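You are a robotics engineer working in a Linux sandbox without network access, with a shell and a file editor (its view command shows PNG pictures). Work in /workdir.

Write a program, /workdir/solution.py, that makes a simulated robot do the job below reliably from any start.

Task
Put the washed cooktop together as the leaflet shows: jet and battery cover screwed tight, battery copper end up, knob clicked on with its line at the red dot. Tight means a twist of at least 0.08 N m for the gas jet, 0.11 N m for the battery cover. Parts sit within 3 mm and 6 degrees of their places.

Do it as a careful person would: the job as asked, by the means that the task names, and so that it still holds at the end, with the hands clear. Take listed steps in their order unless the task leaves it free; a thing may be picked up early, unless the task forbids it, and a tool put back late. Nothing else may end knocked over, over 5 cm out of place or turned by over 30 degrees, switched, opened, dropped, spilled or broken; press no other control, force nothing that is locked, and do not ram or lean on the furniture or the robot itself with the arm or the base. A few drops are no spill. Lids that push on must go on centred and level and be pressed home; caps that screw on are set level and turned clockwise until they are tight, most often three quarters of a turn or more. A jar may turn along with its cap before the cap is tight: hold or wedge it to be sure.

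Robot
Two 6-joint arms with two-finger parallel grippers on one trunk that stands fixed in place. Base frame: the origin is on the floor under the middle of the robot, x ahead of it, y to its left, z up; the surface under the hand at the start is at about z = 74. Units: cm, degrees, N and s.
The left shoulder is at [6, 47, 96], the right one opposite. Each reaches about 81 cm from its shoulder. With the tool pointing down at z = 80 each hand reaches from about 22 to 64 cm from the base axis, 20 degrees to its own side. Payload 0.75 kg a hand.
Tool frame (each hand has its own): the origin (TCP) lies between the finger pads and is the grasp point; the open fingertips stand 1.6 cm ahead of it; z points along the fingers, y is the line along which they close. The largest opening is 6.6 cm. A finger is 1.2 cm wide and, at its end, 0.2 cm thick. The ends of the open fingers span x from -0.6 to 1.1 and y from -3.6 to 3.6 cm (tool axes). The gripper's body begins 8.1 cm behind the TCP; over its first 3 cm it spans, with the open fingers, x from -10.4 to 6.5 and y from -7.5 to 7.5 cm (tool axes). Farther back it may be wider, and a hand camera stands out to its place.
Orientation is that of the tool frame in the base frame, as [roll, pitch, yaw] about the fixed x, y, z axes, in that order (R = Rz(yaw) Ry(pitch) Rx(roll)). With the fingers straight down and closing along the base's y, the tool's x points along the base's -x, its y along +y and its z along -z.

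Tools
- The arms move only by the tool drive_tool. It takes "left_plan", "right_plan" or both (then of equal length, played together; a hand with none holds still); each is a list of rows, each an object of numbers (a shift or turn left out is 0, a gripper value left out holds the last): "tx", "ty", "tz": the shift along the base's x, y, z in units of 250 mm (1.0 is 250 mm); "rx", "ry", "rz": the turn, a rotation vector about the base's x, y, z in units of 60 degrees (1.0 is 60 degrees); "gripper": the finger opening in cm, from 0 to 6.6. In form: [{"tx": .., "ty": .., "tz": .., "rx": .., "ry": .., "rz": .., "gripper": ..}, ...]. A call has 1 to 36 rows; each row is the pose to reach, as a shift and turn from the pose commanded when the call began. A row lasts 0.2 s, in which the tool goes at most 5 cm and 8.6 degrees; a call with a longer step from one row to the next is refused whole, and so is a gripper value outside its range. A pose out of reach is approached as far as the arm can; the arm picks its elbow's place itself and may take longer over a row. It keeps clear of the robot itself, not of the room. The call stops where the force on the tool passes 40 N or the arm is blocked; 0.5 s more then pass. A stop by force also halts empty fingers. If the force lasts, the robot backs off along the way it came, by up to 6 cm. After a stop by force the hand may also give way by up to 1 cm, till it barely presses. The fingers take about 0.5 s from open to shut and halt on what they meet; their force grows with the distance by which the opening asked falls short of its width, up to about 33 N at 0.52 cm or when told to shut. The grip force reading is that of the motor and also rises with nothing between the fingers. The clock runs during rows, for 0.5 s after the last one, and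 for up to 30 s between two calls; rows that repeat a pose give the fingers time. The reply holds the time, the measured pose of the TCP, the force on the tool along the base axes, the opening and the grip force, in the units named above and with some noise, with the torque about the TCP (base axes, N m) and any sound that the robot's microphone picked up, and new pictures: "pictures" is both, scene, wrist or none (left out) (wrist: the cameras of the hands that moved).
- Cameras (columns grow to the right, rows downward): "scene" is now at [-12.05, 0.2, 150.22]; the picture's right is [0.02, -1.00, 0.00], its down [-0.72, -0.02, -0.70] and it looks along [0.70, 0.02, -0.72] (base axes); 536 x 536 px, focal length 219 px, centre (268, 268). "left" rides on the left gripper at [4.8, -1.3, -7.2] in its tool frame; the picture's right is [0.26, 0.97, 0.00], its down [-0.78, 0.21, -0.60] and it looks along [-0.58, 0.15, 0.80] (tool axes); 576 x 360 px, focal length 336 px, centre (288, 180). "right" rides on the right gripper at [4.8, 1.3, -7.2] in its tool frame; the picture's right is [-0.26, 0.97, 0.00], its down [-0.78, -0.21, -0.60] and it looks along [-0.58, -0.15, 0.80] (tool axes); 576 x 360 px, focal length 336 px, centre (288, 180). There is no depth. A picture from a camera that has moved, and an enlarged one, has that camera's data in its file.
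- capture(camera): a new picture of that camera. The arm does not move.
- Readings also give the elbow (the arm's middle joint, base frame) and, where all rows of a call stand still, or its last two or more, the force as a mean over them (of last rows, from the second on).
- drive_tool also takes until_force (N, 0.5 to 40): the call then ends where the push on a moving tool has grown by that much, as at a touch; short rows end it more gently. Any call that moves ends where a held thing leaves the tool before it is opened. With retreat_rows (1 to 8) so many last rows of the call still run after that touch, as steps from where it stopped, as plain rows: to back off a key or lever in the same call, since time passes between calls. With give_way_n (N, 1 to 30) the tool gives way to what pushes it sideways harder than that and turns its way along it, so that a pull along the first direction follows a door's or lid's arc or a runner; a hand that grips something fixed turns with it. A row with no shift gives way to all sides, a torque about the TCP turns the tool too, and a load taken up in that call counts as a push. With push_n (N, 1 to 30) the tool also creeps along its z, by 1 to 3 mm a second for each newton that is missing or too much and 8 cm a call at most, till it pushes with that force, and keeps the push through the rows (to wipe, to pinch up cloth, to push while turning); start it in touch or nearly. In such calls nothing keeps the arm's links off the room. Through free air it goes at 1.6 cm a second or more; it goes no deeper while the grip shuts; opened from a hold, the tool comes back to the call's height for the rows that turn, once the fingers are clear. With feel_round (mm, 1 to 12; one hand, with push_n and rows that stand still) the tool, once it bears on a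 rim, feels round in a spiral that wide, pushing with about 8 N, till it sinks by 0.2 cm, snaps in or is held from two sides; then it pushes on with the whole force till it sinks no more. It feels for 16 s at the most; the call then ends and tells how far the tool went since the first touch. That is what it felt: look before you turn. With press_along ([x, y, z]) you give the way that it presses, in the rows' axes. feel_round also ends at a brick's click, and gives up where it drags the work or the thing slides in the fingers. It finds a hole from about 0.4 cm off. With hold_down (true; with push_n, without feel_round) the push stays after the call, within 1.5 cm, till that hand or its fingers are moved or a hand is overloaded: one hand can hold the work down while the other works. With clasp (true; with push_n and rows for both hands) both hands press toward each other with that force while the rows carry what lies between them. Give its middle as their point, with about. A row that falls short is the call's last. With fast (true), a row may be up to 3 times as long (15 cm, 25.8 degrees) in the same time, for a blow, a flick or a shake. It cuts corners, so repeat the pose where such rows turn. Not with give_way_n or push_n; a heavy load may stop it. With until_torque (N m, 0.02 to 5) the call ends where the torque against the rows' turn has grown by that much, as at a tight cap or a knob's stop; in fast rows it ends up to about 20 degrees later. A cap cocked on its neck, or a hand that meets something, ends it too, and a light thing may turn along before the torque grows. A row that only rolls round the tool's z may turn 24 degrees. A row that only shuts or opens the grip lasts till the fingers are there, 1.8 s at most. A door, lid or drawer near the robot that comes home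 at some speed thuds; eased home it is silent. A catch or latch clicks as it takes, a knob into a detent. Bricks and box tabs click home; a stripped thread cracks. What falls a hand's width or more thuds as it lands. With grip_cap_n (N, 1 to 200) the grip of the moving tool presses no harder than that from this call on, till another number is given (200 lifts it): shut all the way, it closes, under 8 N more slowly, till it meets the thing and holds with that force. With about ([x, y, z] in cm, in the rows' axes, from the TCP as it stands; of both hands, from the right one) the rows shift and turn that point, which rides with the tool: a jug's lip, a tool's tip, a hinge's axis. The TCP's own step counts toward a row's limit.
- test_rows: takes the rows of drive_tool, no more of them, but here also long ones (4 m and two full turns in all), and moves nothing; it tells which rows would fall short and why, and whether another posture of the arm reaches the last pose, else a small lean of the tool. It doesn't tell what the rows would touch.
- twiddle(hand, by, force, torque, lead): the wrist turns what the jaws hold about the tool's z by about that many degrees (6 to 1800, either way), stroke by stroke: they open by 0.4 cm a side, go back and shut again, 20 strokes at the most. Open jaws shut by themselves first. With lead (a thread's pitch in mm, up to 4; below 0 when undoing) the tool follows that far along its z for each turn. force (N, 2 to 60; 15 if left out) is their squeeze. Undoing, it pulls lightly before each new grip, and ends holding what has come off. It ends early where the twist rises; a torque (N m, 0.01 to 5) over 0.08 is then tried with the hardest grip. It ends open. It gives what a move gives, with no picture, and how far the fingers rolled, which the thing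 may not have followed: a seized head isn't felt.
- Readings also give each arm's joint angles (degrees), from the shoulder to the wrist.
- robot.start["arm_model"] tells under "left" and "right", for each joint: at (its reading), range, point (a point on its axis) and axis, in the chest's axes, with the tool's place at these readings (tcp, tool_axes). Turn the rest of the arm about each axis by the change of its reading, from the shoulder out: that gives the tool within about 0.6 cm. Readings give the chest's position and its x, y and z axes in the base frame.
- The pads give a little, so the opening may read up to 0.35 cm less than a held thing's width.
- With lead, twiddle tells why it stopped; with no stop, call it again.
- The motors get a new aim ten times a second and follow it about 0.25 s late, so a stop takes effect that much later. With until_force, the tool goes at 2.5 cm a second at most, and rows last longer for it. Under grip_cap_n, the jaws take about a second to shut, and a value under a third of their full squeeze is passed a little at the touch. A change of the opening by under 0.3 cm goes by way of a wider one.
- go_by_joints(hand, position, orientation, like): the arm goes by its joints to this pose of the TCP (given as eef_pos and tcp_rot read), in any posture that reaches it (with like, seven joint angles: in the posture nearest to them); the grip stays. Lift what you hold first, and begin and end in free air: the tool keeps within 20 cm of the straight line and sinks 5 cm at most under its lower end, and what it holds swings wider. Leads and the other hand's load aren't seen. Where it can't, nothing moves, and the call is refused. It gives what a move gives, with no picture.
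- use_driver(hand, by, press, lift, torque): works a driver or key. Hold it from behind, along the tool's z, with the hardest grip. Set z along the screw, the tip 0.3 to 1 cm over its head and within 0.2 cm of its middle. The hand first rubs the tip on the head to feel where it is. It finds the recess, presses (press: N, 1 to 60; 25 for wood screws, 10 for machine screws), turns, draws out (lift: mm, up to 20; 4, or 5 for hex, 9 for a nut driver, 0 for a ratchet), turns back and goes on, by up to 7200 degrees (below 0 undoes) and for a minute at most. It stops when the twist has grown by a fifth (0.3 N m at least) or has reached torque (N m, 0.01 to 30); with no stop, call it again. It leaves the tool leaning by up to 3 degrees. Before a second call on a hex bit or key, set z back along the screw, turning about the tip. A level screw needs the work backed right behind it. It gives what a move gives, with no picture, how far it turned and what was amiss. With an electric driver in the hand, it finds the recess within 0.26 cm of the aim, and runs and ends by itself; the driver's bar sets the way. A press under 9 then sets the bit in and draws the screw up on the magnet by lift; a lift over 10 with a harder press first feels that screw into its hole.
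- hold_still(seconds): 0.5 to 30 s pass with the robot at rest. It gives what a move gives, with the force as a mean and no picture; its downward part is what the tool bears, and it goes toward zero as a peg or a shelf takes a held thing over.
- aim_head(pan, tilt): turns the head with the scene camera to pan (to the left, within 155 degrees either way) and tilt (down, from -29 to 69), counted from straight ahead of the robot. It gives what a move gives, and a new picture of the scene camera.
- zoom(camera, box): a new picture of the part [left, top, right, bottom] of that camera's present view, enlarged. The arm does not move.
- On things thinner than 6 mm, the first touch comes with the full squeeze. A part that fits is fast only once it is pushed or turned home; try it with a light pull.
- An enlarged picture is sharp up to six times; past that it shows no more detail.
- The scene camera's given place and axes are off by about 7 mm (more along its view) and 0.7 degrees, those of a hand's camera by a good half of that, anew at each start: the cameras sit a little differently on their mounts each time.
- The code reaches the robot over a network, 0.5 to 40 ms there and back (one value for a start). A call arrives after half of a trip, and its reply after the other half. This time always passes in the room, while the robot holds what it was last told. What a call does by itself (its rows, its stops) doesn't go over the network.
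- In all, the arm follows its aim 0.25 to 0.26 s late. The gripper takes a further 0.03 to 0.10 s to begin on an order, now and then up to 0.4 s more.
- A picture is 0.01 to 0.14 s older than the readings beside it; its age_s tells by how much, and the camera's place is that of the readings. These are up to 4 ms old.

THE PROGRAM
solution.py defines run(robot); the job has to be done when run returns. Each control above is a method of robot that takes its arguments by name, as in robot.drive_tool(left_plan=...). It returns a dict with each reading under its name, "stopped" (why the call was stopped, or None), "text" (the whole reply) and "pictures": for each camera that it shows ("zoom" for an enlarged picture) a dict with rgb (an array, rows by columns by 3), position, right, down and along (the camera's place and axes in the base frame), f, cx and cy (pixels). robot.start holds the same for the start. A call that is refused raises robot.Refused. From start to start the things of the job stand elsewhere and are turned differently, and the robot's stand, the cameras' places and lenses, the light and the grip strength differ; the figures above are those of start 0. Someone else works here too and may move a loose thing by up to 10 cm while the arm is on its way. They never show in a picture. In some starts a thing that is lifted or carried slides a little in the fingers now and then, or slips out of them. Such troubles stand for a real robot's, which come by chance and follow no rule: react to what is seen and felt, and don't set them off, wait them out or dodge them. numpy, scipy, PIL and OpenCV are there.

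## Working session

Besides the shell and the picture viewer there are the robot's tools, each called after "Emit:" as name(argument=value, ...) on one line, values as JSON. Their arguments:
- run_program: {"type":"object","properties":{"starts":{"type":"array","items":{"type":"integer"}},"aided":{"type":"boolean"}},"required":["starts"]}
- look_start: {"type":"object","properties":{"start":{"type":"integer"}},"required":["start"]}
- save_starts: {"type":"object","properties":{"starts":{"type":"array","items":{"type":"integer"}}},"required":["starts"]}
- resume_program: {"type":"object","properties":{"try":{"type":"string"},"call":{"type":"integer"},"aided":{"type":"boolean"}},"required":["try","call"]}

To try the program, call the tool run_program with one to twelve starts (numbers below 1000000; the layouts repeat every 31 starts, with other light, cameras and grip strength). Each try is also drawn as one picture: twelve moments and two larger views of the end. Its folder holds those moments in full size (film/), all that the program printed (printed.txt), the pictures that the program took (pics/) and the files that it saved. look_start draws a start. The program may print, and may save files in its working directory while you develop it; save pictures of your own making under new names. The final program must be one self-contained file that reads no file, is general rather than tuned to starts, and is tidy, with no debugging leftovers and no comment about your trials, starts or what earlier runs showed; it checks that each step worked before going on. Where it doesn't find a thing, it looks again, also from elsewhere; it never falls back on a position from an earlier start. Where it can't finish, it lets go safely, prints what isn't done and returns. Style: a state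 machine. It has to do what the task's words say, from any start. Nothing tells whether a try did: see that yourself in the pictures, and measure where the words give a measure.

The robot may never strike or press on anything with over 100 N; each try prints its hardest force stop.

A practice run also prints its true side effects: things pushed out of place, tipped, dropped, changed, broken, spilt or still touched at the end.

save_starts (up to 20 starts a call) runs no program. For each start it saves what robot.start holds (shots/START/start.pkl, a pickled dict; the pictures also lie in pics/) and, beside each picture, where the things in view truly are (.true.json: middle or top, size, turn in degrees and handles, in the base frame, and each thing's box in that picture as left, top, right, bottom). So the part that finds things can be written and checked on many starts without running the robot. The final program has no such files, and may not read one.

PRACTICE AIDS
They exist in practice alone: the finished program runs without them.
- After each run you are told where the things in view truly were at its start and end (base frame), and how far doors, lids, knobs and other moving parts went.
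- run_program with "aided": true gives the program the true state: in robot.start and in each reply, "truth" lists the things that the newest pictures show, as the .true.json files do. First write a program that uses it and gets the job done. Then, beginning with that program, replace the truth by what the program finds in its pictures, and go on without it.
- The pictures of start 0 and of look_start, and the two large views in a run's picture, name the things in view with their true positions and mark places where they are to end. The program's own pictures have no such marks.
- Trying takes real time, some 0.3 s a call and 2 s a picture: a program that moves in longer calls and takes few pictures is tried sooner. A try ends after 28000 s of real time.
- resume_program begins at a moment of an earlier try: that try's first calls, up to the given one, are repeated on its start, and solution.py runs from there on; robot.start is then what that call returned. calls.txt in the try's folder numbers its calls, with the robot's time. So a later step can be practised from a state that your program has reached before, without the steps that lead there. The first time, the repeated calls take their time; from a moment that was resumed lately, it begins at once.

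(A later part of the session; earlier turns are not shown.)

```bash
cd /workdir; cat runs/019_start*/trace.txt | sort
```

```text
l 0 v 0 settle 1.2s 0.05 0.2 lat [9 4 4 8 3 1 5] z [16 15 12  9  6  2 -1] rot 0.5
l 0 v 0 settle 1.9s 0.06 0.2 lat [3 1 7 3 3] z [14 11  8  4  0] rot 0.6
l 0 v 0 settle 2.0s 0.08 0.2 lat [ 9 18  0  4  4] z [16 13  7  2 -3] rot 0.5
l 0 v 0 settle 3.0s 0.08 0.5 lat [6 5 6 8 8 4] z [17 12  8  4  2 -1] rot 0.5
l 0 v 1 settle 1.1s 0.06 0.4 lat [6 9 7 7 4 2 3] z [15 12 10  6  4  1  0] rot 0.6
l 0 v 1 settle 2.7s 0.07 1.6 lat [ 9  5 17 11  8 14 12  9] z [17 16 11  9  7  6  3 -1] rot 2.0
l 0 v 1 settle 4.0s 0.07 0.2 lat [14 11 11  3  6  7 11  1  5  6] z [18 16 14 14 12 10  6  4  1 -1] rot 0.4
l 0 v 1 settle 4.7s 0.04 0.1 lat [13 19 17 13 10  5  7 13  9  9  9  5] z [20 19 17 14 13 13 11  7  3  1  1 -1] rot 1.0
l 42 v 0 settle 1.2s 0.03 0.2 lat [ 6  8  7  4 11] z [14 10  7  2 -1] rot 0.9
l 42 v 0 settle 2.8s 0.02 0.0 lat [ 8 12 13  6] z [14 10  5  0] rot 0.5
l 42 v 0 settle 3.0s 0.06 0.1 lat [ 7  3 12  7 11 10 15 26 10  2 17] z [16 16 14 14 13 13 15  9  7  5  0] rot 1.4
l 42 v 0 settle 3.7s 0.05 0.1 lat [ 4  5  2  7 15] z [17 14 11  8  1] rot 1.2
l 42 v 1 settle 1.8s 0.02 0.7 lat [ 8 10 10  6  6  4  2  2 15] z [18 14 14 14 10 10  7  4  0] rot 0.6
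l 42 v 1 settle 2.1s 0.04 0.2 lat [ 1 14 10  3  9 16 12 12  7  6] z [18 18 14 13 12  7  7  5  3 -2] rot 0.7
l 42 v 1 settle 2.9s 0.05 0.4 lat [ 5  7  5  9  6 15 18 10] z [16 13 11  9  7  6  1 -1] rot 0.8
l 42 v 1 settle 4.0s 0.03 0.5 lat [3 3 1 6 7 6 3 2] z [18 14 14 12  7  4  1 -1] rot 0.7
r 30 v 0 settle 3.9s 0.09 0.2 lat [ 5 14 20 25 22] z [17 13  7  1 -3] rot 0.4
r 30 v 0 settle 4.0s 0.06 0.3 lat [14 16 11  4  8  1  4  1] z [19 17 16 15 12  7  4  0] rot 0.6
r 30 v 0 settle 4.9s 0.07 0.5 lat [ 4  0  4  1  3 16 10] z [19 16 12  9  5  1 -1] rot 0.9
r 30 v 0 settle 5.5s 0.04 1.0 lat [ 3  6 10  2 10 12 12] z [18 14 12  8  5  2  0] rot 0.8
r 30 v 1 settle 2.0s 0.05 0.2 lat [13 16  9  9  5 14  7  2 20] z [18 13 13 12 10  9  5  2 -2] rot 0.8
r 30 v 1 settle 2.1s 0.07 0.3 lat [ 4  5  6 13  8  5  3] z [17 14 12  7  4  3  0] rot 0.5
r 30 v 1 settle 4.7s 0.09 0.3 lat [ 7  7 21 14 10 17 11] z [16 14 11  6  5  4  1] rot 1.0
r 30 v 1 settle 4.9s 0.06 0.3 lat [ 1  7 20  4  2  1  0  4  4] z [17 15 15 14 11  9  7  1  1] rot 0.4
r 6 v 0 settle 3.0s 0.08 0.3 lat [ 8  8  7  7 16  5  9  8] z [15 15 15 15 15 10  3 -2] rot 0.3
r 6 v 0 settle 4.8s 0.02 0.7 lat [ 9  8 16  9 11 10] z [15 15  9  3  1 -5] rot 1.2
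r 6 v 0 settle 5.1s 0.03 0.4 lat [ 5  7 13] z [13  6  0] rot 1.4
r 6 v 0 settle 8.4s 0.21 0.7 lat [12 20] z [ 6 -5] rot 1.9
r 6 v 1 settle 1.9s 0.01 1.5 lat [18  4  9 12  3 14  8 16 16  8] z [17 17 14 15 15 11 10  3  3  0] rot 1.6
r 6 v 1 settle 2.8s 0.08 1.2 lat [11  2  7  7  9 17 13  2 12 12] z [18 15 12 11 12  6  6  5  2 -3] rot 1.6
r 6 v 1 settle 4.7s 0.07 0.7 lat [13 11 10  5  3] z [10  7  3  1 -3] rot 0.6
r 6 v 1 settle 5.6s 0.02 0.2 lat [12  6  9 13 11 16  8] z [18 13 12  7  7  2  1] rot 0.7
```

```bash
cd /workdir && ls && wc -l src/*.py && cat build.sh
```

```text
build.sh
dev
exp
pics
runs
shots
solution.py
src
start0
tab.py
  108 src/a_math.py
  186 src/b_shapes.py
  127 src/c_models.py
  286 src/d_vision.py
  273 src/e_arm.py
   49 src/f_calib.py
  186 src/g_scene.py
  352 src/h_plan.py
  462 src/i_job.py
 2029 total
#!/bin/bash
cd /workdir; cat src/*.py "$@" > solution.py; python3 -c "import ast;ast.parse(open('/workdir/solution.py').read())"; wc -l solution.py
```

```bash
cd /workdir && cat src/a_math.py src/b_shapes.py src/c_models.py
```

```text
"""Puts the single-burner cooktop together as its leaflet shows.

Lengths are in cm and angles in degrees. A pose is a 4x4 matrix in the base frame.
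"""
import re
from dataclasses import dataclass, replace
from enum import Enum, auto
from functools import cached_property, lru_cache
from itertools import product

import cv2
import numpy as np
from scipy.optimize import least_squares
from scipy.spatial import ConvexHull
from scipy.spatial.transform import Rotation

UP = np.array([0.0, 0.0, 1.0])


# ---------------------------------------------------------------- poses

def pose(rotation=None, at=(0, 0, 0)):
    T = np.eye(4)
    if rotation is not None:
        T[:3, :3] = rotation
    T[:3, 3] = at
    return T


def shift(x=0.0, y=0.0, z=0.0):
    return pose(at=(x, y, z))


def turn(axis, degrees):
    """A turn about the x, y or z axis (0, 1 or 2)."""
    i, j = (axis + 1) % 3, (axis + 2) % 3
    c, s = np.cos(np.radians(degrees)), np.sin(np.radians(degrees))
    T = np.eye(4)
    T[i, i], T[i, j], T[j, i], T[j, j] = c, -s, s, c
    return T


def inverse(T):
    return pose(T[:3, :3].T, -T[:3, :3].T @ T[:3, 3])


def apply(T, points):
    return np.asarray(points, float) @ T[:3, :3].T + T[:3, 3]


def from_twist(x):
    """The pose for a shift and a rotation vector."""
    return pose(Rotation.from_rotvec(x[3:], degrees=True).as_matrix(), x[:3])


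def to_twist(T):
    return np.r_[T[:3, 3], Rotation.from_matrix(T[:3, :3]).as_rotvec(degrees=True)]


def difference(a, b):
    """The shift and turn, along the base's axes, that lead from pose b to pose a."""
    return to_twist(pose(a[:3, :3] @ b[:3, :3].T, a[:3, 3] - b[:3, 3]))


def displaced(T, x):
    """T shifted and turned about its own origin, along the base's axes."""
    return pose(from_twist(x)[:3, :3] @ T[:3, :3], T[:3, 3] + x[:3])


def norm(v):
    return np.linalg.norm(v, axis=-1)


def unit(v):
    return v / np.maximum(norm(v), 1e-12)[..., None]


def wrapped(degrees):
    return (degrees + 180) % 360 - 180


def heading(v):
    return np.degrees(np.arctan2(v[1], v[0]))


def tilt(T):
    return np.degrees(np.arccos(np.clip(T[2, 2], -1, 1)))


def leaning(azimuth, lean):
    """The tool pointing down, its fingertips swung out by `lean` towards `azimuth`."""
    return turn(2, azimuth) @ turn(1, 180 - lean)


def corners(xs, ys, zs):
    return np.array(list(product(xs, ys, zs)), float)


def steps(reach, step):
    """Even steps from -reach to reach, with zero among them."""
    count = int(np.ceil(reach / step - 1e-9))
    return np.linspace(-reach, reach, 2 * count + 1)


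def uprighted(T, like):
    """The pose `like`, turned about its own z to where it is nearest to T."""
    M = inverse(like) @ T
    return like @ turn(2, heading([M[0, 0] + M[1, 1], M[1, 0] - M[0, 1]]))


# ---------------------------------------------------------------- shapes

class Swept:
    """A solid: a profile of (radius, height) corners swept round the z axis or a rectangle."""

    def __init__(self, colour, profile, at=np.eye(4), sides=32, core=(0, 0)):
        self.colour, self.back, self.square = colour, inverse(at), sides == 4
        self.profile, self.core = np.array(profile, float), np.array(core, float)
        angles = (np.arange(sides) + 0.5) * 2 * np.pi / sides
        rays = np.c_[np.cos(angles), np.sin(angles)]
        rays = np.sign(rays) if self.square else rays * (1 + 3.3 / sides ** 2)
        rings = [np.c_[np.sign(rays) * core + max(r, 1e-4) * rays, np.full(sides, z)]
                 for r, z in profile]
        self.vertices = apply(at, np.concatenate(rings))
        a = np.arange(len(self.vertices)).reshape(-1, sides)
        b, d = np.roll(a, -1, 1), np.roll(a, -1, 0)
        c = np.roll(b, -1, 0)
        self.faces = np.concatenate([np.stack(f, -1).reshape(-1, 3) for f in ((a, b, c), (a, c, d))])

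    def distance(self, points):
        p = apply(self.back, points)
        beyond = np.abs(p[:, :2]) - self.core
        radius = beyond.max(1) if self.square else norm(np.maximum(beyond, 0))
        to = np.c_[radius + 1e-6, p[:, 2]][:, None] - self.profile
        side = np.roll(self.profile, -1, 0) - self.profile
        along = np.clip((to * side).sum(2) / (side * side).sum(1), 0, 1)
        gap = norm(to - along[..., None] * side).min(1)
        spans = (to[..., 1] < 0) != (to[..., 1] < side[:, 1])
        left = (side[:, 0] * to[..., 1] - side[:, 1] * to[..., 0]) * side[:, 1] > 0
        return np.where((spans & left).sum(1) % 2 == 1, -gap, gap)


class Hull:
    """The convex solid that some points span."""

    def __init__(self, colour, points):
        hull = ConvexHull(points)
        self.colour, self.vertices, self.planes = colour, hull.points, hull.equations
        a, b, c = self.vertices[hull.simplices.T]
        outward = (np.cross(b - a, c - a) * self.planes[:, :3]).sum(1) > 0
        self.faces = np.where(outward[:, None], hull.simplices, hull.simplices[:, ::-1])

    def distance(self, points):
        return (points @ self.planes[:, :3].T + self.planes[:, 3]).max(1)


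def block(colour, xs, ys, zs):
    return Hull(colour, corners(xs, ys, zs))


def rod(colour, radius, bottom, top, at=np.eye(4), sides=32):
    return Swept(colour, [(0, bottom), (radius, bottom), (radius, top), (0, top)], at, sides)


def tube(colour, inner, outer, bottom, top, at=np.eye(4), sides=32, core=(0, 0)):
    profile = [(inner, bottom), (outer, bottom), (outer, top), (inner, top)]
    return Swept(colour, profile, at, sides, core)


class Shape:
    """Solids joined into one body, as a mesh to match with pictures and as a volume to avoid."""

    def __init__(self, *solids):
        self.solids = solids
        self.vertices = np.concatenate([s.vertices for s in solids])
        firsts = np.cumsum([0] + [len(s.vertices) for s in solids])
        self.faces = np.concatenate([s.faces + first for s, first in zip(solids, firsts)])
        self.colours = np.concatenate([[s.colour] * len(s.faces) for s in solids])
        a, b, c = self.vertices[self.faces.T]
        self.areas, self.normals = norm(np.cross(b - a, c - a)) / 2, unit(np.cross(b - a, c - a))
        self.triangles = self.vertices[self.faces[self.areas > 1e-3]]
        self.boxes = np.array([[s.vertices.min(0), s.vertices.max(0)] for s in solids])
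        self.centre = (self.vertices.min(0) + self.vertices.max(0)) / 2
        self.radius = norm(self.vertices - self.centre).max()

    @cached_property
    def edges(self):
        """The two ends and the two faces of each edge, and whether it is sharp."""
        ends = np.sort(self.faces[:, [0, 1, 1, 2, 2, 0]].reshape(-1, 2))
        order = np.lexsort(ends.T)
        ends, faces = ends[order[::2]], (order // 3).reshape(-1, 2)
        flatness = (self.normals[faces[:, 0]] * self.normals[faces[:, 1]]).sum(1)
        keep = (flatness < 0.99999) & (norm(np.subtract(*self.vertices[ends.T])) > 2e-3)
        return self.vertices[ends[keep]], faces[keep], flatness[keep] < 0.88

    @cached_property
    def skin(self):
        """Points spread over the surface, more densely on rare colours, and the face of each."""
        count = np.arange(400) + 0.5
        shares = self.areas / np.array([self.areas[self.colours == c].sum() for c in self.colours]) ** 0.4
        faces = np.searchsorted(np.cumsum(shares), count / len(count) * shares.sum())
        u, v = np.sqrt(count * 0.7549 % 1)[:, None], (count * 0.5698 % 1)[:, None]
        a, b, c = self.vertices[self.faces[faces].T]
        return a * (1 - u) + b * u * (1 - v) + c * u * v, faces

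    @cached_property
    def probes(self):
        """Surface points that stand for the body in tests for room."""
        points = np.r_[self.vertices, self.skin[0]]
        cells = np.round(points / max(self.radius / 7, 0.3))
        return points[np.unique(cells, axis=0, return_index=True)[1]]

    @cached_property
    def round(self):
        return all(isinstance(s, Swept) and not s.core.any() for s in self.solids)

    @cached_property
    def rests(self):
        """The poses in which the body can lie on the level z = 0, but for a turn about z."""
        weight = self.vertices[self.faces].mean(1).T @ self.areas / self.areas.sum()
        planes, rests = ConvexHull(self.vertices).equations, [np.eye(4)]
        heights = -planes[:, 3] - planes[:, :3] @ weight
        for plane, height in sorted(zip(planes, heights), key=lambda pair: pair[1]):
            down, apart = plane[:3], np.arccos(np.clip(planes[:, :3] @ plane[:3], -1, 1))
            if heights[apart < np.radians(14)].min() < height - 0.01:
                continue
            if (planes @ np.r_[weight + height * down, 1]).max() > 1e-4:
                continue
            if self.round:
                down = np.array([norm(down[:2]), 0, down[2]])
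            if all(rest[2, :3] @ down > -0.95 for rest in rests):
                turned = Rotation.align_vectors([-UP], [down])[0].as_matrix()
                rests.append(pose(turned, (0, 0, -plane[3])))
        return rests

    def distance(self, points, far):
        """How far each point is outside the body; `far` stands for anything farther."""
        gaps = np.full(len(points), float(far))
        for solid, (low, high) in zip(self.solids, self.boxes):
            near = ((points > low - far) & (points < high + far)).all(1)
            if near.any():
                gaps[near] = np.minimum(gaps[near], solid.distance(points[near]))
        return gaps


@dataclass(eq=False, frozen=True)
class Thing:
    shape: Shape
    pose: np.ndarray

    @cached_property
    def centre(self):
        return apply(self.pose, self.shape.centre)

    @cached_property
    def probes(self):
        return apply(self.pose, self.shape.probes)

    def at(self, T):
        return Thing(self.shape, T)


def gaps_to(things, points, far=2.5):
    """How far each point is from the nearest of the things, up to `far`."""
    gaps = np.full(len(points), float(far))
    for thing in things:
        near = norm(points - thing.centre) < thing.shape.radius + far
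        if near.any():
            inside = apply(inverse(thing.pose), points[near])
            gaps[near] = np.minimum(gaps[near], thing.shape.distance(inside, far))
    return gaps


def hidden(eye, points, things):
    """Which of the points the things hide from the eye."""
    lengths, blocked = norm(points - eye), np.zeros(len(points), bool)
    for thing in things:
        back = inverse(thing.pose)
        rays, origin = unit(points - eye) @ back[:3, :3].T, apply(back, eye)
        to = thing.shape.centre - origin
        passing = norm(to - np.clip(rays @ to, 0, lengths)[:, None] * rays)
        near = np.flatnonzero((passing < thing.shape.radius) & ~blocked)
        if not len(near):
            continue
        a, b, c = (thing.shape.triangles - origin).transpose(1, 0, 2)
        normal = np.cross(b - a, c - a)
        depth = (normal * a).sum(1)
        a, b, c, normal, depth = (v[depth < 0] for v in (a, b, c, normal, depth))
        rays = rays[near]
        i, j = np.nonzero((rays @ np.cross(a, b).T <= 0) & (rays @ np.cross(b, c).T <= 0))
        inside = (rays[i] * np.cross(c, a)[j]).sum(1) <= 0
        before = depth[j] > (rays[i] * normal[j]).sum(1) * (lengths[near[i]] - 0.04)
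        blocked[near[i[inside & before]]] = True
    return blocked


# ---------------------------------------------------------------- the things of the job

TABLE_TOP, TRAY_FLOOR, PLATE_HEIGHT = 74.0, 0.4, 6.8

# The cooktop's frame lies on its plate, in the middle of the burner, with x towards the back.
STEM, RED_DOT, WELL = shift(-14, -6.8), shift(-11.2, -6.8), shift(-14.3, 7.2)
SOCKETS = [turn(2, 72 * k) @ shift(9.4) @ turn(2, 180) for k in range(5)]
COOKTOP = Shape(
    block("grey", (-18.5, 11.5), (-12.5, 12.5), (-2.8, 0)),
    Swept("white", [(2.12, 0.01), (2.62, 0.01), (2.62, 0.7), (2.24, 0.7), (2.12, 0.58)]),
    rod("brass", 0.3, 0.01, 0.8, sides=12),
    rod("brass", 0.3, 0.01, 1.35, STEM, sides=12),
    rod("red", 0.35, 0, 0.012, RED_DOT, sides=12),
    tube("dark", 0.8, 1.05, 0.01, 1.0, WELL),
    *[tube("dark", 0.62, 0.92, 0.01, 1.8, at, sides=4, core=(0.3, 0)) for at in SOCKETS])
COOKTOP_FOOT = Shape(block("red", (-17.5, 10.5), (-11.5, 11.5), (-PLATE_HEIGHT, -2.8)))

# Each part's frame lies in the middle of its foot, with z up when it is in its place.
JET = Shape(Swept("brass", [(0, 0), (0.89, 0), (0.89, 1.6), (0.3, 2.0), (0, 2.0)], sides=24))
GUARD = Shape(Swept("dark", [(2.76, 0), (6.8, 0), (7.2, 1.7), (7.0, 1.7), (6.6, 0.2), (2.76, 0.2)],
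                    sides=48))
CUP = Shape(Swept("white", [(1.3, 0), (2.02, 0), (2.02, 2.3), (2.9, 2.3), (2.9, 3.2), (2.02, 3.2),
                            (2.02, 3.68), (1.9, 3.8), (1.42, 3.8), (1.3, 3.68)]))
RING = Shape(tube("brass", 2.13, 2.9, 0, 1.4))
CROWN = Shape(Swept("brass", [(0.6, 0), (1.15, 0), (1.15, 0.8), (1.7, 0.8), (1.7, 3.0), (0.6, 3.0)]))
CAP = Shape(Swept("dark", [(0, 0), (0.48, 0), (0.48, 0.7), (1.9, 0.7), (1.9, 1.6), (1.1, 1.74),
                           (0, 1.8)]))
SUPPORT = Shape(
    block("dark", (-0.78, 0.78), (-0.5, 0.5), (0, 8.4)),
    Hull("dark", np.r_[corners([0.78], (-0.5, 0.5), (6.2, 8.4)),
                       corners([5.4], (-0.5, 0.5), (7.5, 8.3))]))
BATTERY = Shape(rod("blue", 0.7, 0, 3.3, sides=24), rod("copper", 0.7, 3.3, 4.88, sides=24),
                rod("grey", 0.27, 4.88, 5.0, sides=12))
KNOB = Shape(rod("dark", 2.1, 0, 0.8), rod("dark", 0.72, 0.81, 1.55, sides=16),
             block("dark", (-1.96, 1.96), (-0.55, 0.55), (0.81, 2.78)),
             block("white", (0.6, 1.85), (-0.16, 0.16), (2.781, 2.795)))
COVER = Shape(Swept("dark", [(0, 0), (1.48, 0), (1.48, 2.46), (1.34, 2.6), (0, 2.6)]))

TRAY_RIM = Swept("cream", [(1.7, 0), (2.1, 0), (2.3, 1.6), (2.0, 1.6), (1.7, TRAY_FLOOR)],
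                 core=(13.7, 13.2))
TRAY_BOTTOM = Hull("cream", [(*corner[:2] * 1.01, z) for corner in TRAY_RIM.vertices[:32]
                             for z in (0.01, TRAY_FLOOR)])
RACK_SLOTS = [shift(-10.5 + 6 * (k % 3), 4.5 - 13 * (k // 3), TRAY_FLOOR) @ turn(2, 90)
              for k in range(5)]
TRAY = Shape(TRAY_RIM, TRAY_BOTTOM)
RACK_TRAY = Shape(TRAY_RIM, TRAY_BOTTOM,
                  tube("grey", 0.85, 1.3, TRAY_FLOOR, 2.3, shift(2.4, -8.4), sides=16),
                  tube("grey", 0.6, 1.25, TRAY_FLOOR, 1.5, shift(9.6, 9.0), sides=16),
                  *[tube("grey", 0.62, 0.92, 0, 3.0, at, sides=4, core=(0.3, 0)) for at in RACK_SLOTS])
LEAFLET = Shape(Hull("paper", np.r_[corners((0, 0.3), (-21.2, 21.2), [0]),
                                    corners((15.6, 15.9), (-21.2, 21.2), [25.8])]))
TABLE = Shape(block("wood", (15, 130), (-100, 100), (-5, 0)))
TABLE_EDGE = Shape(block("wood", (-35, 35), (0, 3), (-0.01, 0)))
WALL = Shape(block("grey", (-90, 70), (-10, 0), (0, 90)))


# ---------------------------------------------------------------- the robot's own shape

def finger_section(z, opening, side):
    """The four corners of a finger at a place along the tool's z."""
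    part = (1.6 - z) / 5.8
    xs = (-0.133 - 2.07 * part, 0.856 + 1.16 * part)
    ys = np.array([0.573 * part, 0.165 + 2.57 * part]) + opening / 2
    return corners(xs, side * ys, [z])


@lru_cache(maxsize=None)
def finger_shape(opening):
    return Shape(*[Hull("dark", np.r_[finger_section(1.6, opening, side),
                                      finger_section(-4.2, opening, side)]) for side in (-1, 1)])


@lru_cache(maxsize=None)
def knuckle_shape(opening):
    ys = np.array([0.3, 3.0]) + opening / 2
    return Shape(*[Hull("dark", np.r_[finger_section(-3.4, opening, side),
                                      corners((-2.8, 2.8), side * ys, (-5.4, -8.1))])
                   for side in (-1, 1)])


@lru_cache(maxsize=None)
def palm_shape(camera_side):
    """The gripper's rail and motor, the hand camera, and the bracket opposite to it."""
    return Shape(block("dark", (-3.1, 3.1), (-7.5, 7.5), (-11, -8.1)),
                 block("dark", (-3.2, 3.2), (-3.2, 3.2), (-22, -11)),
                 block("dark", (4.2, 6.6), np.array([-1.2, 1.2]) + 1.4 * camera_side, (-9.4, -7.3)),
                 block("dark", (-10.4, -3), (-2.3, 2.3), (-15, -9.3)))


LINK = Shape(rod("dark", 4.5, -2, 32, sides=8))
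TRUNK = Shape(block("dark", (-30, 19), (-62, 62), (60, 83.5)),
              *[rod("dark", 9, 83, 101, shift(6, y), sides=12) for y in (-47, 47)])


# ---------------------------------------------------------------- the leaflet's steps

@dataclass(eq=False)
class Step:
    name: str
    shape: Shape
    place: np.ndarray       # on the cooktop
    entry: float            # the height over its place at which the part meets what takes it
    fastening: str = None
    let_go: float = 0.1     # the height over its place down to which the fingers lower it
    slack: float = 0.3      # how much higher it may stick
    twist: float = 0.0      # the torque (N m) at which the hand stops screwing it on
    turns: float = 0.0      # the most turns that its thread can have

    @property
    def hover(self):
        return self.entry + 0.7


STEPS = [
    Step("gas jet", JET, shift(), 0.8, "screw", let_go=0.3, twist=0.16, turns=4.5),
    Step("drip guard", GUARD, shift(), 1.8),
    Step("burner cup", CUP, shift(), 1.8),
    Step("flame ring", RING, shift(z=3.2), 0.6),
    Step("burner crown", CROWN, shift(z=3.0), 1.6),
    Step("burner cap", CAP, shift(z=5.3), 0.7),
    *[Step(f"pan support {k + 1}", SUPPORT, SOCKETS[k], 1.8) for k in (0, 1, 4, 2, 3)],
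    Step("battery", BATTERY, WELL @ shift(z=-2.8), 3.8, let_go=0.6),
    Step("knob", KNOB, STEM, 1.35, "click", slack=0.5),
    Step("battery cover", COVER, WELL, 2.3, "screw", let_go=0.5, twist=0.2, turns=4.5),
]
```

```bash
cd /workdir && cat src/e_arm.py
```

```text
# ---------------------------------------------------------------- arms

JOINT_LOW = np.array([-170, -98, 28, -168, 6, -168])
JOINT_HIGH = np.array([170, 70.1, 165, 168, 121, 168])
JOINT_PLAY = np.array([0.08, 0.80, 0.22, 0.16, 0.16, 0.16])   # a joint trails its command by this
JOINT_SAG = np.array([0, -1.0, -0.4, 0, 0, 0])                # and rests this far beyond it
JOINT_SWEEP = np.array([1.0, 1.0, 0.7, 0.3, 0.35, 0.15])      # cm that the hand moves for a degree
WIDEST = 6.6
SLID = 0.1


class Trouble(Exception):
    """A step did not go as it should."""


class Chain:
    """The kinematics of an arm, as its motors reckon them."""

    def __init__(self, model, chest):
        points = np.array(model["point"])
        self.shoulder = points[1] + chest
        self.upper, self.fore = norm(points[3] - points[1]), norm(points[5] - points[3])
        self.hand = norm(np.array(model["tcp"]) - points[5])
        self.crook = np.degrees(np.arccos(np.clip(self.fore / self.upper, 0, 1)))

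    def links(self, q):
        """The poses of the upper arm, the forearm and the tool, each with z along it."""
        upper = pose(at=self.shoulder) @ turn(2, q[0]) @ turn(1, q[1] + self.crook)
        fore = upper @ shift(z=self.upper) @ turn(1, q[2] - self.crook)
        tool = fore @ shift(z=self.fore) @ turn(2, q[3]) @ turn(1, q[4]) @ turn(2, q[5])
        return upper, fore, tool @ shift(z=self.hand)

    def tool(self, q):
        return self.links(q)[2]

    def joints(self, T):
        wrist = T[:3, 3] - self.hand * T[:3, 2] - self.shoulder
        a, b = self.upper, self.fore
        bend = np.arccos(np.clip((wrist @ wrist - a * a - b * b) / (2 * a * b), -1, 1))
        drop = np.arctan2(norm(wrist[:2]), wrist[2]) - np.arctan2(b * np.sin(bend), a + b * np.cos(bend))
        swing, drop, bend = heading(wrist), np.degrees(drop), np.degrees(bend)
        M = (turn(2, swing) @ turn(1, drop + bend)).T @ T
        rest = np.arctan2(M[1, 2], M[0, 2]), np.arccos(min(M[2, 2], 1)), np.arctan2(M[2, 1], -M[2, 0])
        return np.r_[swing, drop - self.crook, bend + self.crook, np.degrees(rest)]


def allowed(q):
    return bool(((q >= JOINT_LOW) & (q <= JOINT_HIGH)).all())


def taken_up(lag, ways):
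    """The lags of joints that turn in some directions: at least their play."""
    return np.where((ways * JOINT_PLAY - lag) * ways > 0, ways * JOINT_PLAY, lag)


class Arm:
    """One arm with its hand and camera. Its poses are true ones, by way of its calibration."""

    def __init__(self, rig, side):
        self.rig, self.side = rig, side
        self.outward = 1 if side == "left" else -1
        self.chain = Chain(rig.reply["arm_model"][side], np.array(rig.reply["chest position"]))
        self.palm = palm_shape(-self.outward)
        picture = rig.reply["pictures"][side]
        self.given_mount = inverse(self.read_pose()) @ given_place(picture)
        self.lens = {key: picture[key] for key in ("f", "cx", "cy")}
        self.lag = np.zeros(6)
        self.steel = None
        self.set_errors(np.zeros(18))
        self.parked = self.joints_for(shift(30, 46 * self.outward, 104) @ leaning(0, 10))

    def set_errors(self, errors):
        """Takes on errors of the joints' zeros, of the camera's mount and of the arm's footing."""
        at = pose(at=self.chain.shoulder)
        self.zeros, self.mount = errors[:6], self.given_mount @ from_twist(errors[6:12])
        self.footing = at @ from_twist(errors[12:]) @ inverse(at)

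    def reading(self, name):
        return self.rig.reply[f"{self.side}_{name}"]

    def read_pose(self):
        turned = Rotation.from_euler("xyz", self.reading("tcp_rot"), degrees=True)
        return pose(turned.as_matrix(), self.reading("eef_pos"))

    @property
    def q(self):
        return self.chain.joints(self.read_pose())

    @property
    def opening(self):
        return float(np.clip(self.reading("grip_width"), 0, WIDEST))

    @property
    def tool(self):
        return self.tool_at(self.q)

    def tool_at(self, q):
        return self.footing @ self.chain.tool(q + self.zeros)

    def joints_for(self, T):
        return self.chain.joints(inverse(self.footing) @ T) - self.zeros

    def reaches(self, T):
        return allowed(self.joints_for(T))

    def fingers(self, T=None, opening=None):
        T = self.tool if T is None else T
        opening = round(self.opening if opening is None else opening, 2)
        return [Thing(finger_shape(opening), T), Thing(knuckle_shape(opening), T)]

    def body(self, q=None):
        """The arm and its hand as things, but for the fingers."""
        upper, fore, tool = self.chain.links((self.q if q is None else q) + self.zeros)
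        return [Thing(shape, self.footing @ T)
                for shape, T in ((self.palm, tool), (LINK, fore), (LINK, upper))]

    def whole(self):
        return self.fingers() + self.body()

    def send(self, shifts, **options):
        """Plays rows, each a shift and turn from the present command, and maybe an opening."""
        scale = dict(tx=25, ty=25, tz=25, rx=60, ry=60, rz=60, gripper=1)
        rows = [{key: float(value / scale[key]) for key, value in zip(scale, row)} for row in shifts]
        return self.rig.call("drive_tool", **{f"{self.side}_plan": rows}, **options)

    def follow(self, path, opening=None, pushing=False, **options):
        """Leads the joints along at most 34 postures, taking up their play on the way.

        With `pushing`, the command stays as far ahead of the arm as it has got by now.
        """
        last, stretch, rows = self.q, np.zeros(6), []
        command = self.chain.tool(last + self.lag + JOINT_SAG)
        lag = self.lag if pushing else np.clip(self.lag, -1.25 * JOINT_PLAY, 1.25 * JOINT_PLAY)
        for q in path:
            move = np.where(np.abs(q - last) > 0.06, q - last, 0)
            lag = taken_up(lag, np.sign(move))
            last, stretch = last + move, move + stretch * (move * stretch >= 0)
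            row = difference(self.chain.tool(q + lag + JOINT_SAG), command)
            rows.append(row if opening is None else np.r_[row, opening])
        reply = self.send(rows + rows[-1:], **options)
        short, way = path[-1] - self.q, np.sign(stretch)
        self.lag = taken_up(short + lag, way * ((stretch - short) * way > SLID))
        if reply["stopped"] or not pushing:
            self.lag = np.clip(self.lag, -1.25 * JOINT_PLAY, 1.25 * JOINT_PLAY)
        return reply["stopped"]

    def free_move(self, path, opening=None):
        stopped = self.follow(path, opening)
        if stopped:
            raise Trouble(f"the {self.side} arm was stopped: {stopped}")

    def travel(self, postures, opening=None):
        """Goes through some postures in free air, gathering and losing speed gently."""
        postures = np.array([self.q, *postures])
        fine = np.concatenate([np.linspace(a, b, 8, endpoint=False)
                               for a, b in zip(postures, postures[1:])] + [postures[-1:]])
        tools = [self.chain.tool(q) for q in fine]
        moves = [difference(a, b) for a, b in zip(tools, tools[1:])]
        costs = [max(norm(move[:3]) / 2.8, norm(move[3:]) / 6.0, np.abs(dq).max() / 8.0, 1e-6)
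                 for move, dq in zip(moves, np.diff(fine, axis=0))]
        total = np.r_[0, np.cumsum(costs)]
        count = int(total[-1]) + 3
        speeds = np.minimum(np.minimum(np.arange(1, count + 1), np.arange(count, 0, -1)), 2.5)
        marks = np.cumsum(speeds) / speeds.sum() * total[-1]
        path = np.array([np.interp(marks, total, joint) for joint in fine.T]).T
        for piece in np.array_split(path, -(-count // 34)):
            self.free_move(piece, opening)

    def slide(self, goal, step=0.7):
        """Takes the tool straight to a pose nearby."""
        start = self.tool
        move = difference(goal, start)
        count = min(int(max(norm(move[:3]) / step, norm(move[3:]) / 3)) + 1, 34)
        self.free_move([self.joints_for(displaced(start, move * (k + 1) / count)) for k in range(count)])

    def nudge(self, goal, tip, gains=(0.8, 0.8, 0.9), pushing=False):
        """One move that brings a frame which rides on the tool nearer to its goal.

        The wrist does as much of it as it can, since it has less play than shoulder and elbow.
        """
        q, here = self.q, self.tool @ tip
        weights = 1 / np.array([0.03, 0.03, 0.06, 1, 1, 1])
        slopes = np.array([difference(self.tool_at(q + dq) @ tip, here) for dq in np.eye(6) / 100]).T * 100
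        wanted = np.r_[difference(goal, here) * np.r_[gains, 0.7, 0.7, 0.7] * weights, np.zeros(6)]
        for shoulder in (3, 1000):
            system = np.r_[slopes * weights[:, None], np.diag([0, shoulder, 2, 0, 0, 0])]
            dq = np.linalg.lstsq(system, wanted, rcond=None)[0]
            if dq[1] * self.lag[1] > 0 or abs(dq[1]) > 0.17:
                break
        stopped = self.follow([q + dq], pushing=pushing)
        if stopped:
            raise Trouble(f"the {self.side} arm was stopped: {stopped}")

    def settle(self, goal, tip=np.eye(4), within=0.08):
        """Corrects the arm's sag and play till a frame that rides on the tool is at its goal."""
        if norm(difference(goal, self.tool @ tip) / (0.8, 0.8, 0.8, 4, 4, 4)) > 1:
            self.slide(goal @ inverse(tip))
        for attempt in range(8):
            error = difference(goal, self.tool @ tip) / within / (1, 1, 2, 25, 25, 25)
            if norm(error) < 1 + 0.1 * attempt:
                break
            self.nudge(goal, tip)

    def lower(self, goal, tip, mouth=0.0, give=0.9):
        """Lowers a frame that rides on the tool to its goal, till the arm falls short by `give`.

        It stops to centre just over the height `mouth`. Returns how far over the goal it stays.
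        """
        short, pauses, error = 0.0, 0, difference(self.tool @ tip, goal)
        while error[2] > 0.06 and short < give:
            above = error[2]
            down = min(above + 0.03, 0.3) if short < 0.15 else 0.25
            if mouth and 0 < above - mouth < 0.45 and norm(error[:2]) > 0.07 and pauses < 4:
                down, pauses = 0, pauses + 1
            self.nudge(shift(z=above - down) @ goal, tip, (0.7, 0.7, 1), pushing=True)
            error = difference(self.tool @ tip, goal)
            if down:
                short = 0.0 if above - error[2] > 0.5 * down else short + down - (above - error[2])
        return error[2]

    def swing(self, point, start, first, last, **options):
        """Turns a tool pose about the upright through a point, from one angle to another."""
        axis, count = pose(at=point), int(abs(last - first) / 6) + 1
        return self.follow([self.joints_for(axis @ turn(2, angle) @ inverse(axis) @ start)
                            for angle in np.linspace(first, last, count + 1)[1:]], **options)

    def grip(self, opening):
        self.send([[0, 0, 0, 0, 0, 0, opening]] * 2)

    def look(self, target=None, radius=None):
        """A picture of the hand's camera, enlarged round a target if there is one."""
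        return self.rig.look(self.side, self.lens, lambda: self.tool @ self.mount, self.steel,
                             target, radius)


class Rig:
    """The robot, and the newest readings that it gave."""

    def __init__(self, robot):
        self.robot, self.reply, self.sounds = robot, dict(robot.start), []
        self.left, self.right = Arm(self, "left"), Arm(self, "right")
        self.arms = (self.left, self.right)

    def other(self, arm):
        return self.left if arm is self.right else self.right

    def call(self, control, **arguments):
        try:
            reply = getattr(self.robot, control)(**arguments)
        except self.robot.Refused as refusal:
            raise Trouble(f"the robot refused: {refusal}")
        self.reply.update(reply)
        self.sounds += re.findall(r"\w+", " ".join(re.findall(r"heard: (.*)", reply["text"])))
        return reply

    def look(self, camera, lens, place, steel, target=None, radius=None):
        """A view by a camera, enlarged round a target if a radius is given."""
        box = None
        if radius:
            p = apply(inverse(place()), target)
            middle = np.array([lens["cx"], lens["cy"]])
            share = max(lens["f"] * radius * norm(p) / p[2] ** 2 / middle[1], 1 / 6)
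            if p[2] > 0 and share < 0.9:
                half = middle * share
                at = np.clip(middle + lens["f"] * p[:2] / p[2], half, 2 * middle - half)
                box = [round(float(edge), 2) for edge in np.r_[at - half, at + half]]
        if box:
            picture = self.call("zoom", camera=camera, box=box)["pictures"]["zoom"]
        else:
            picture = self.call("capture", camera=camera)["pictures"][camera]
        return View(picture, place(), steel, self.left.whole() + self.right.whole())
```

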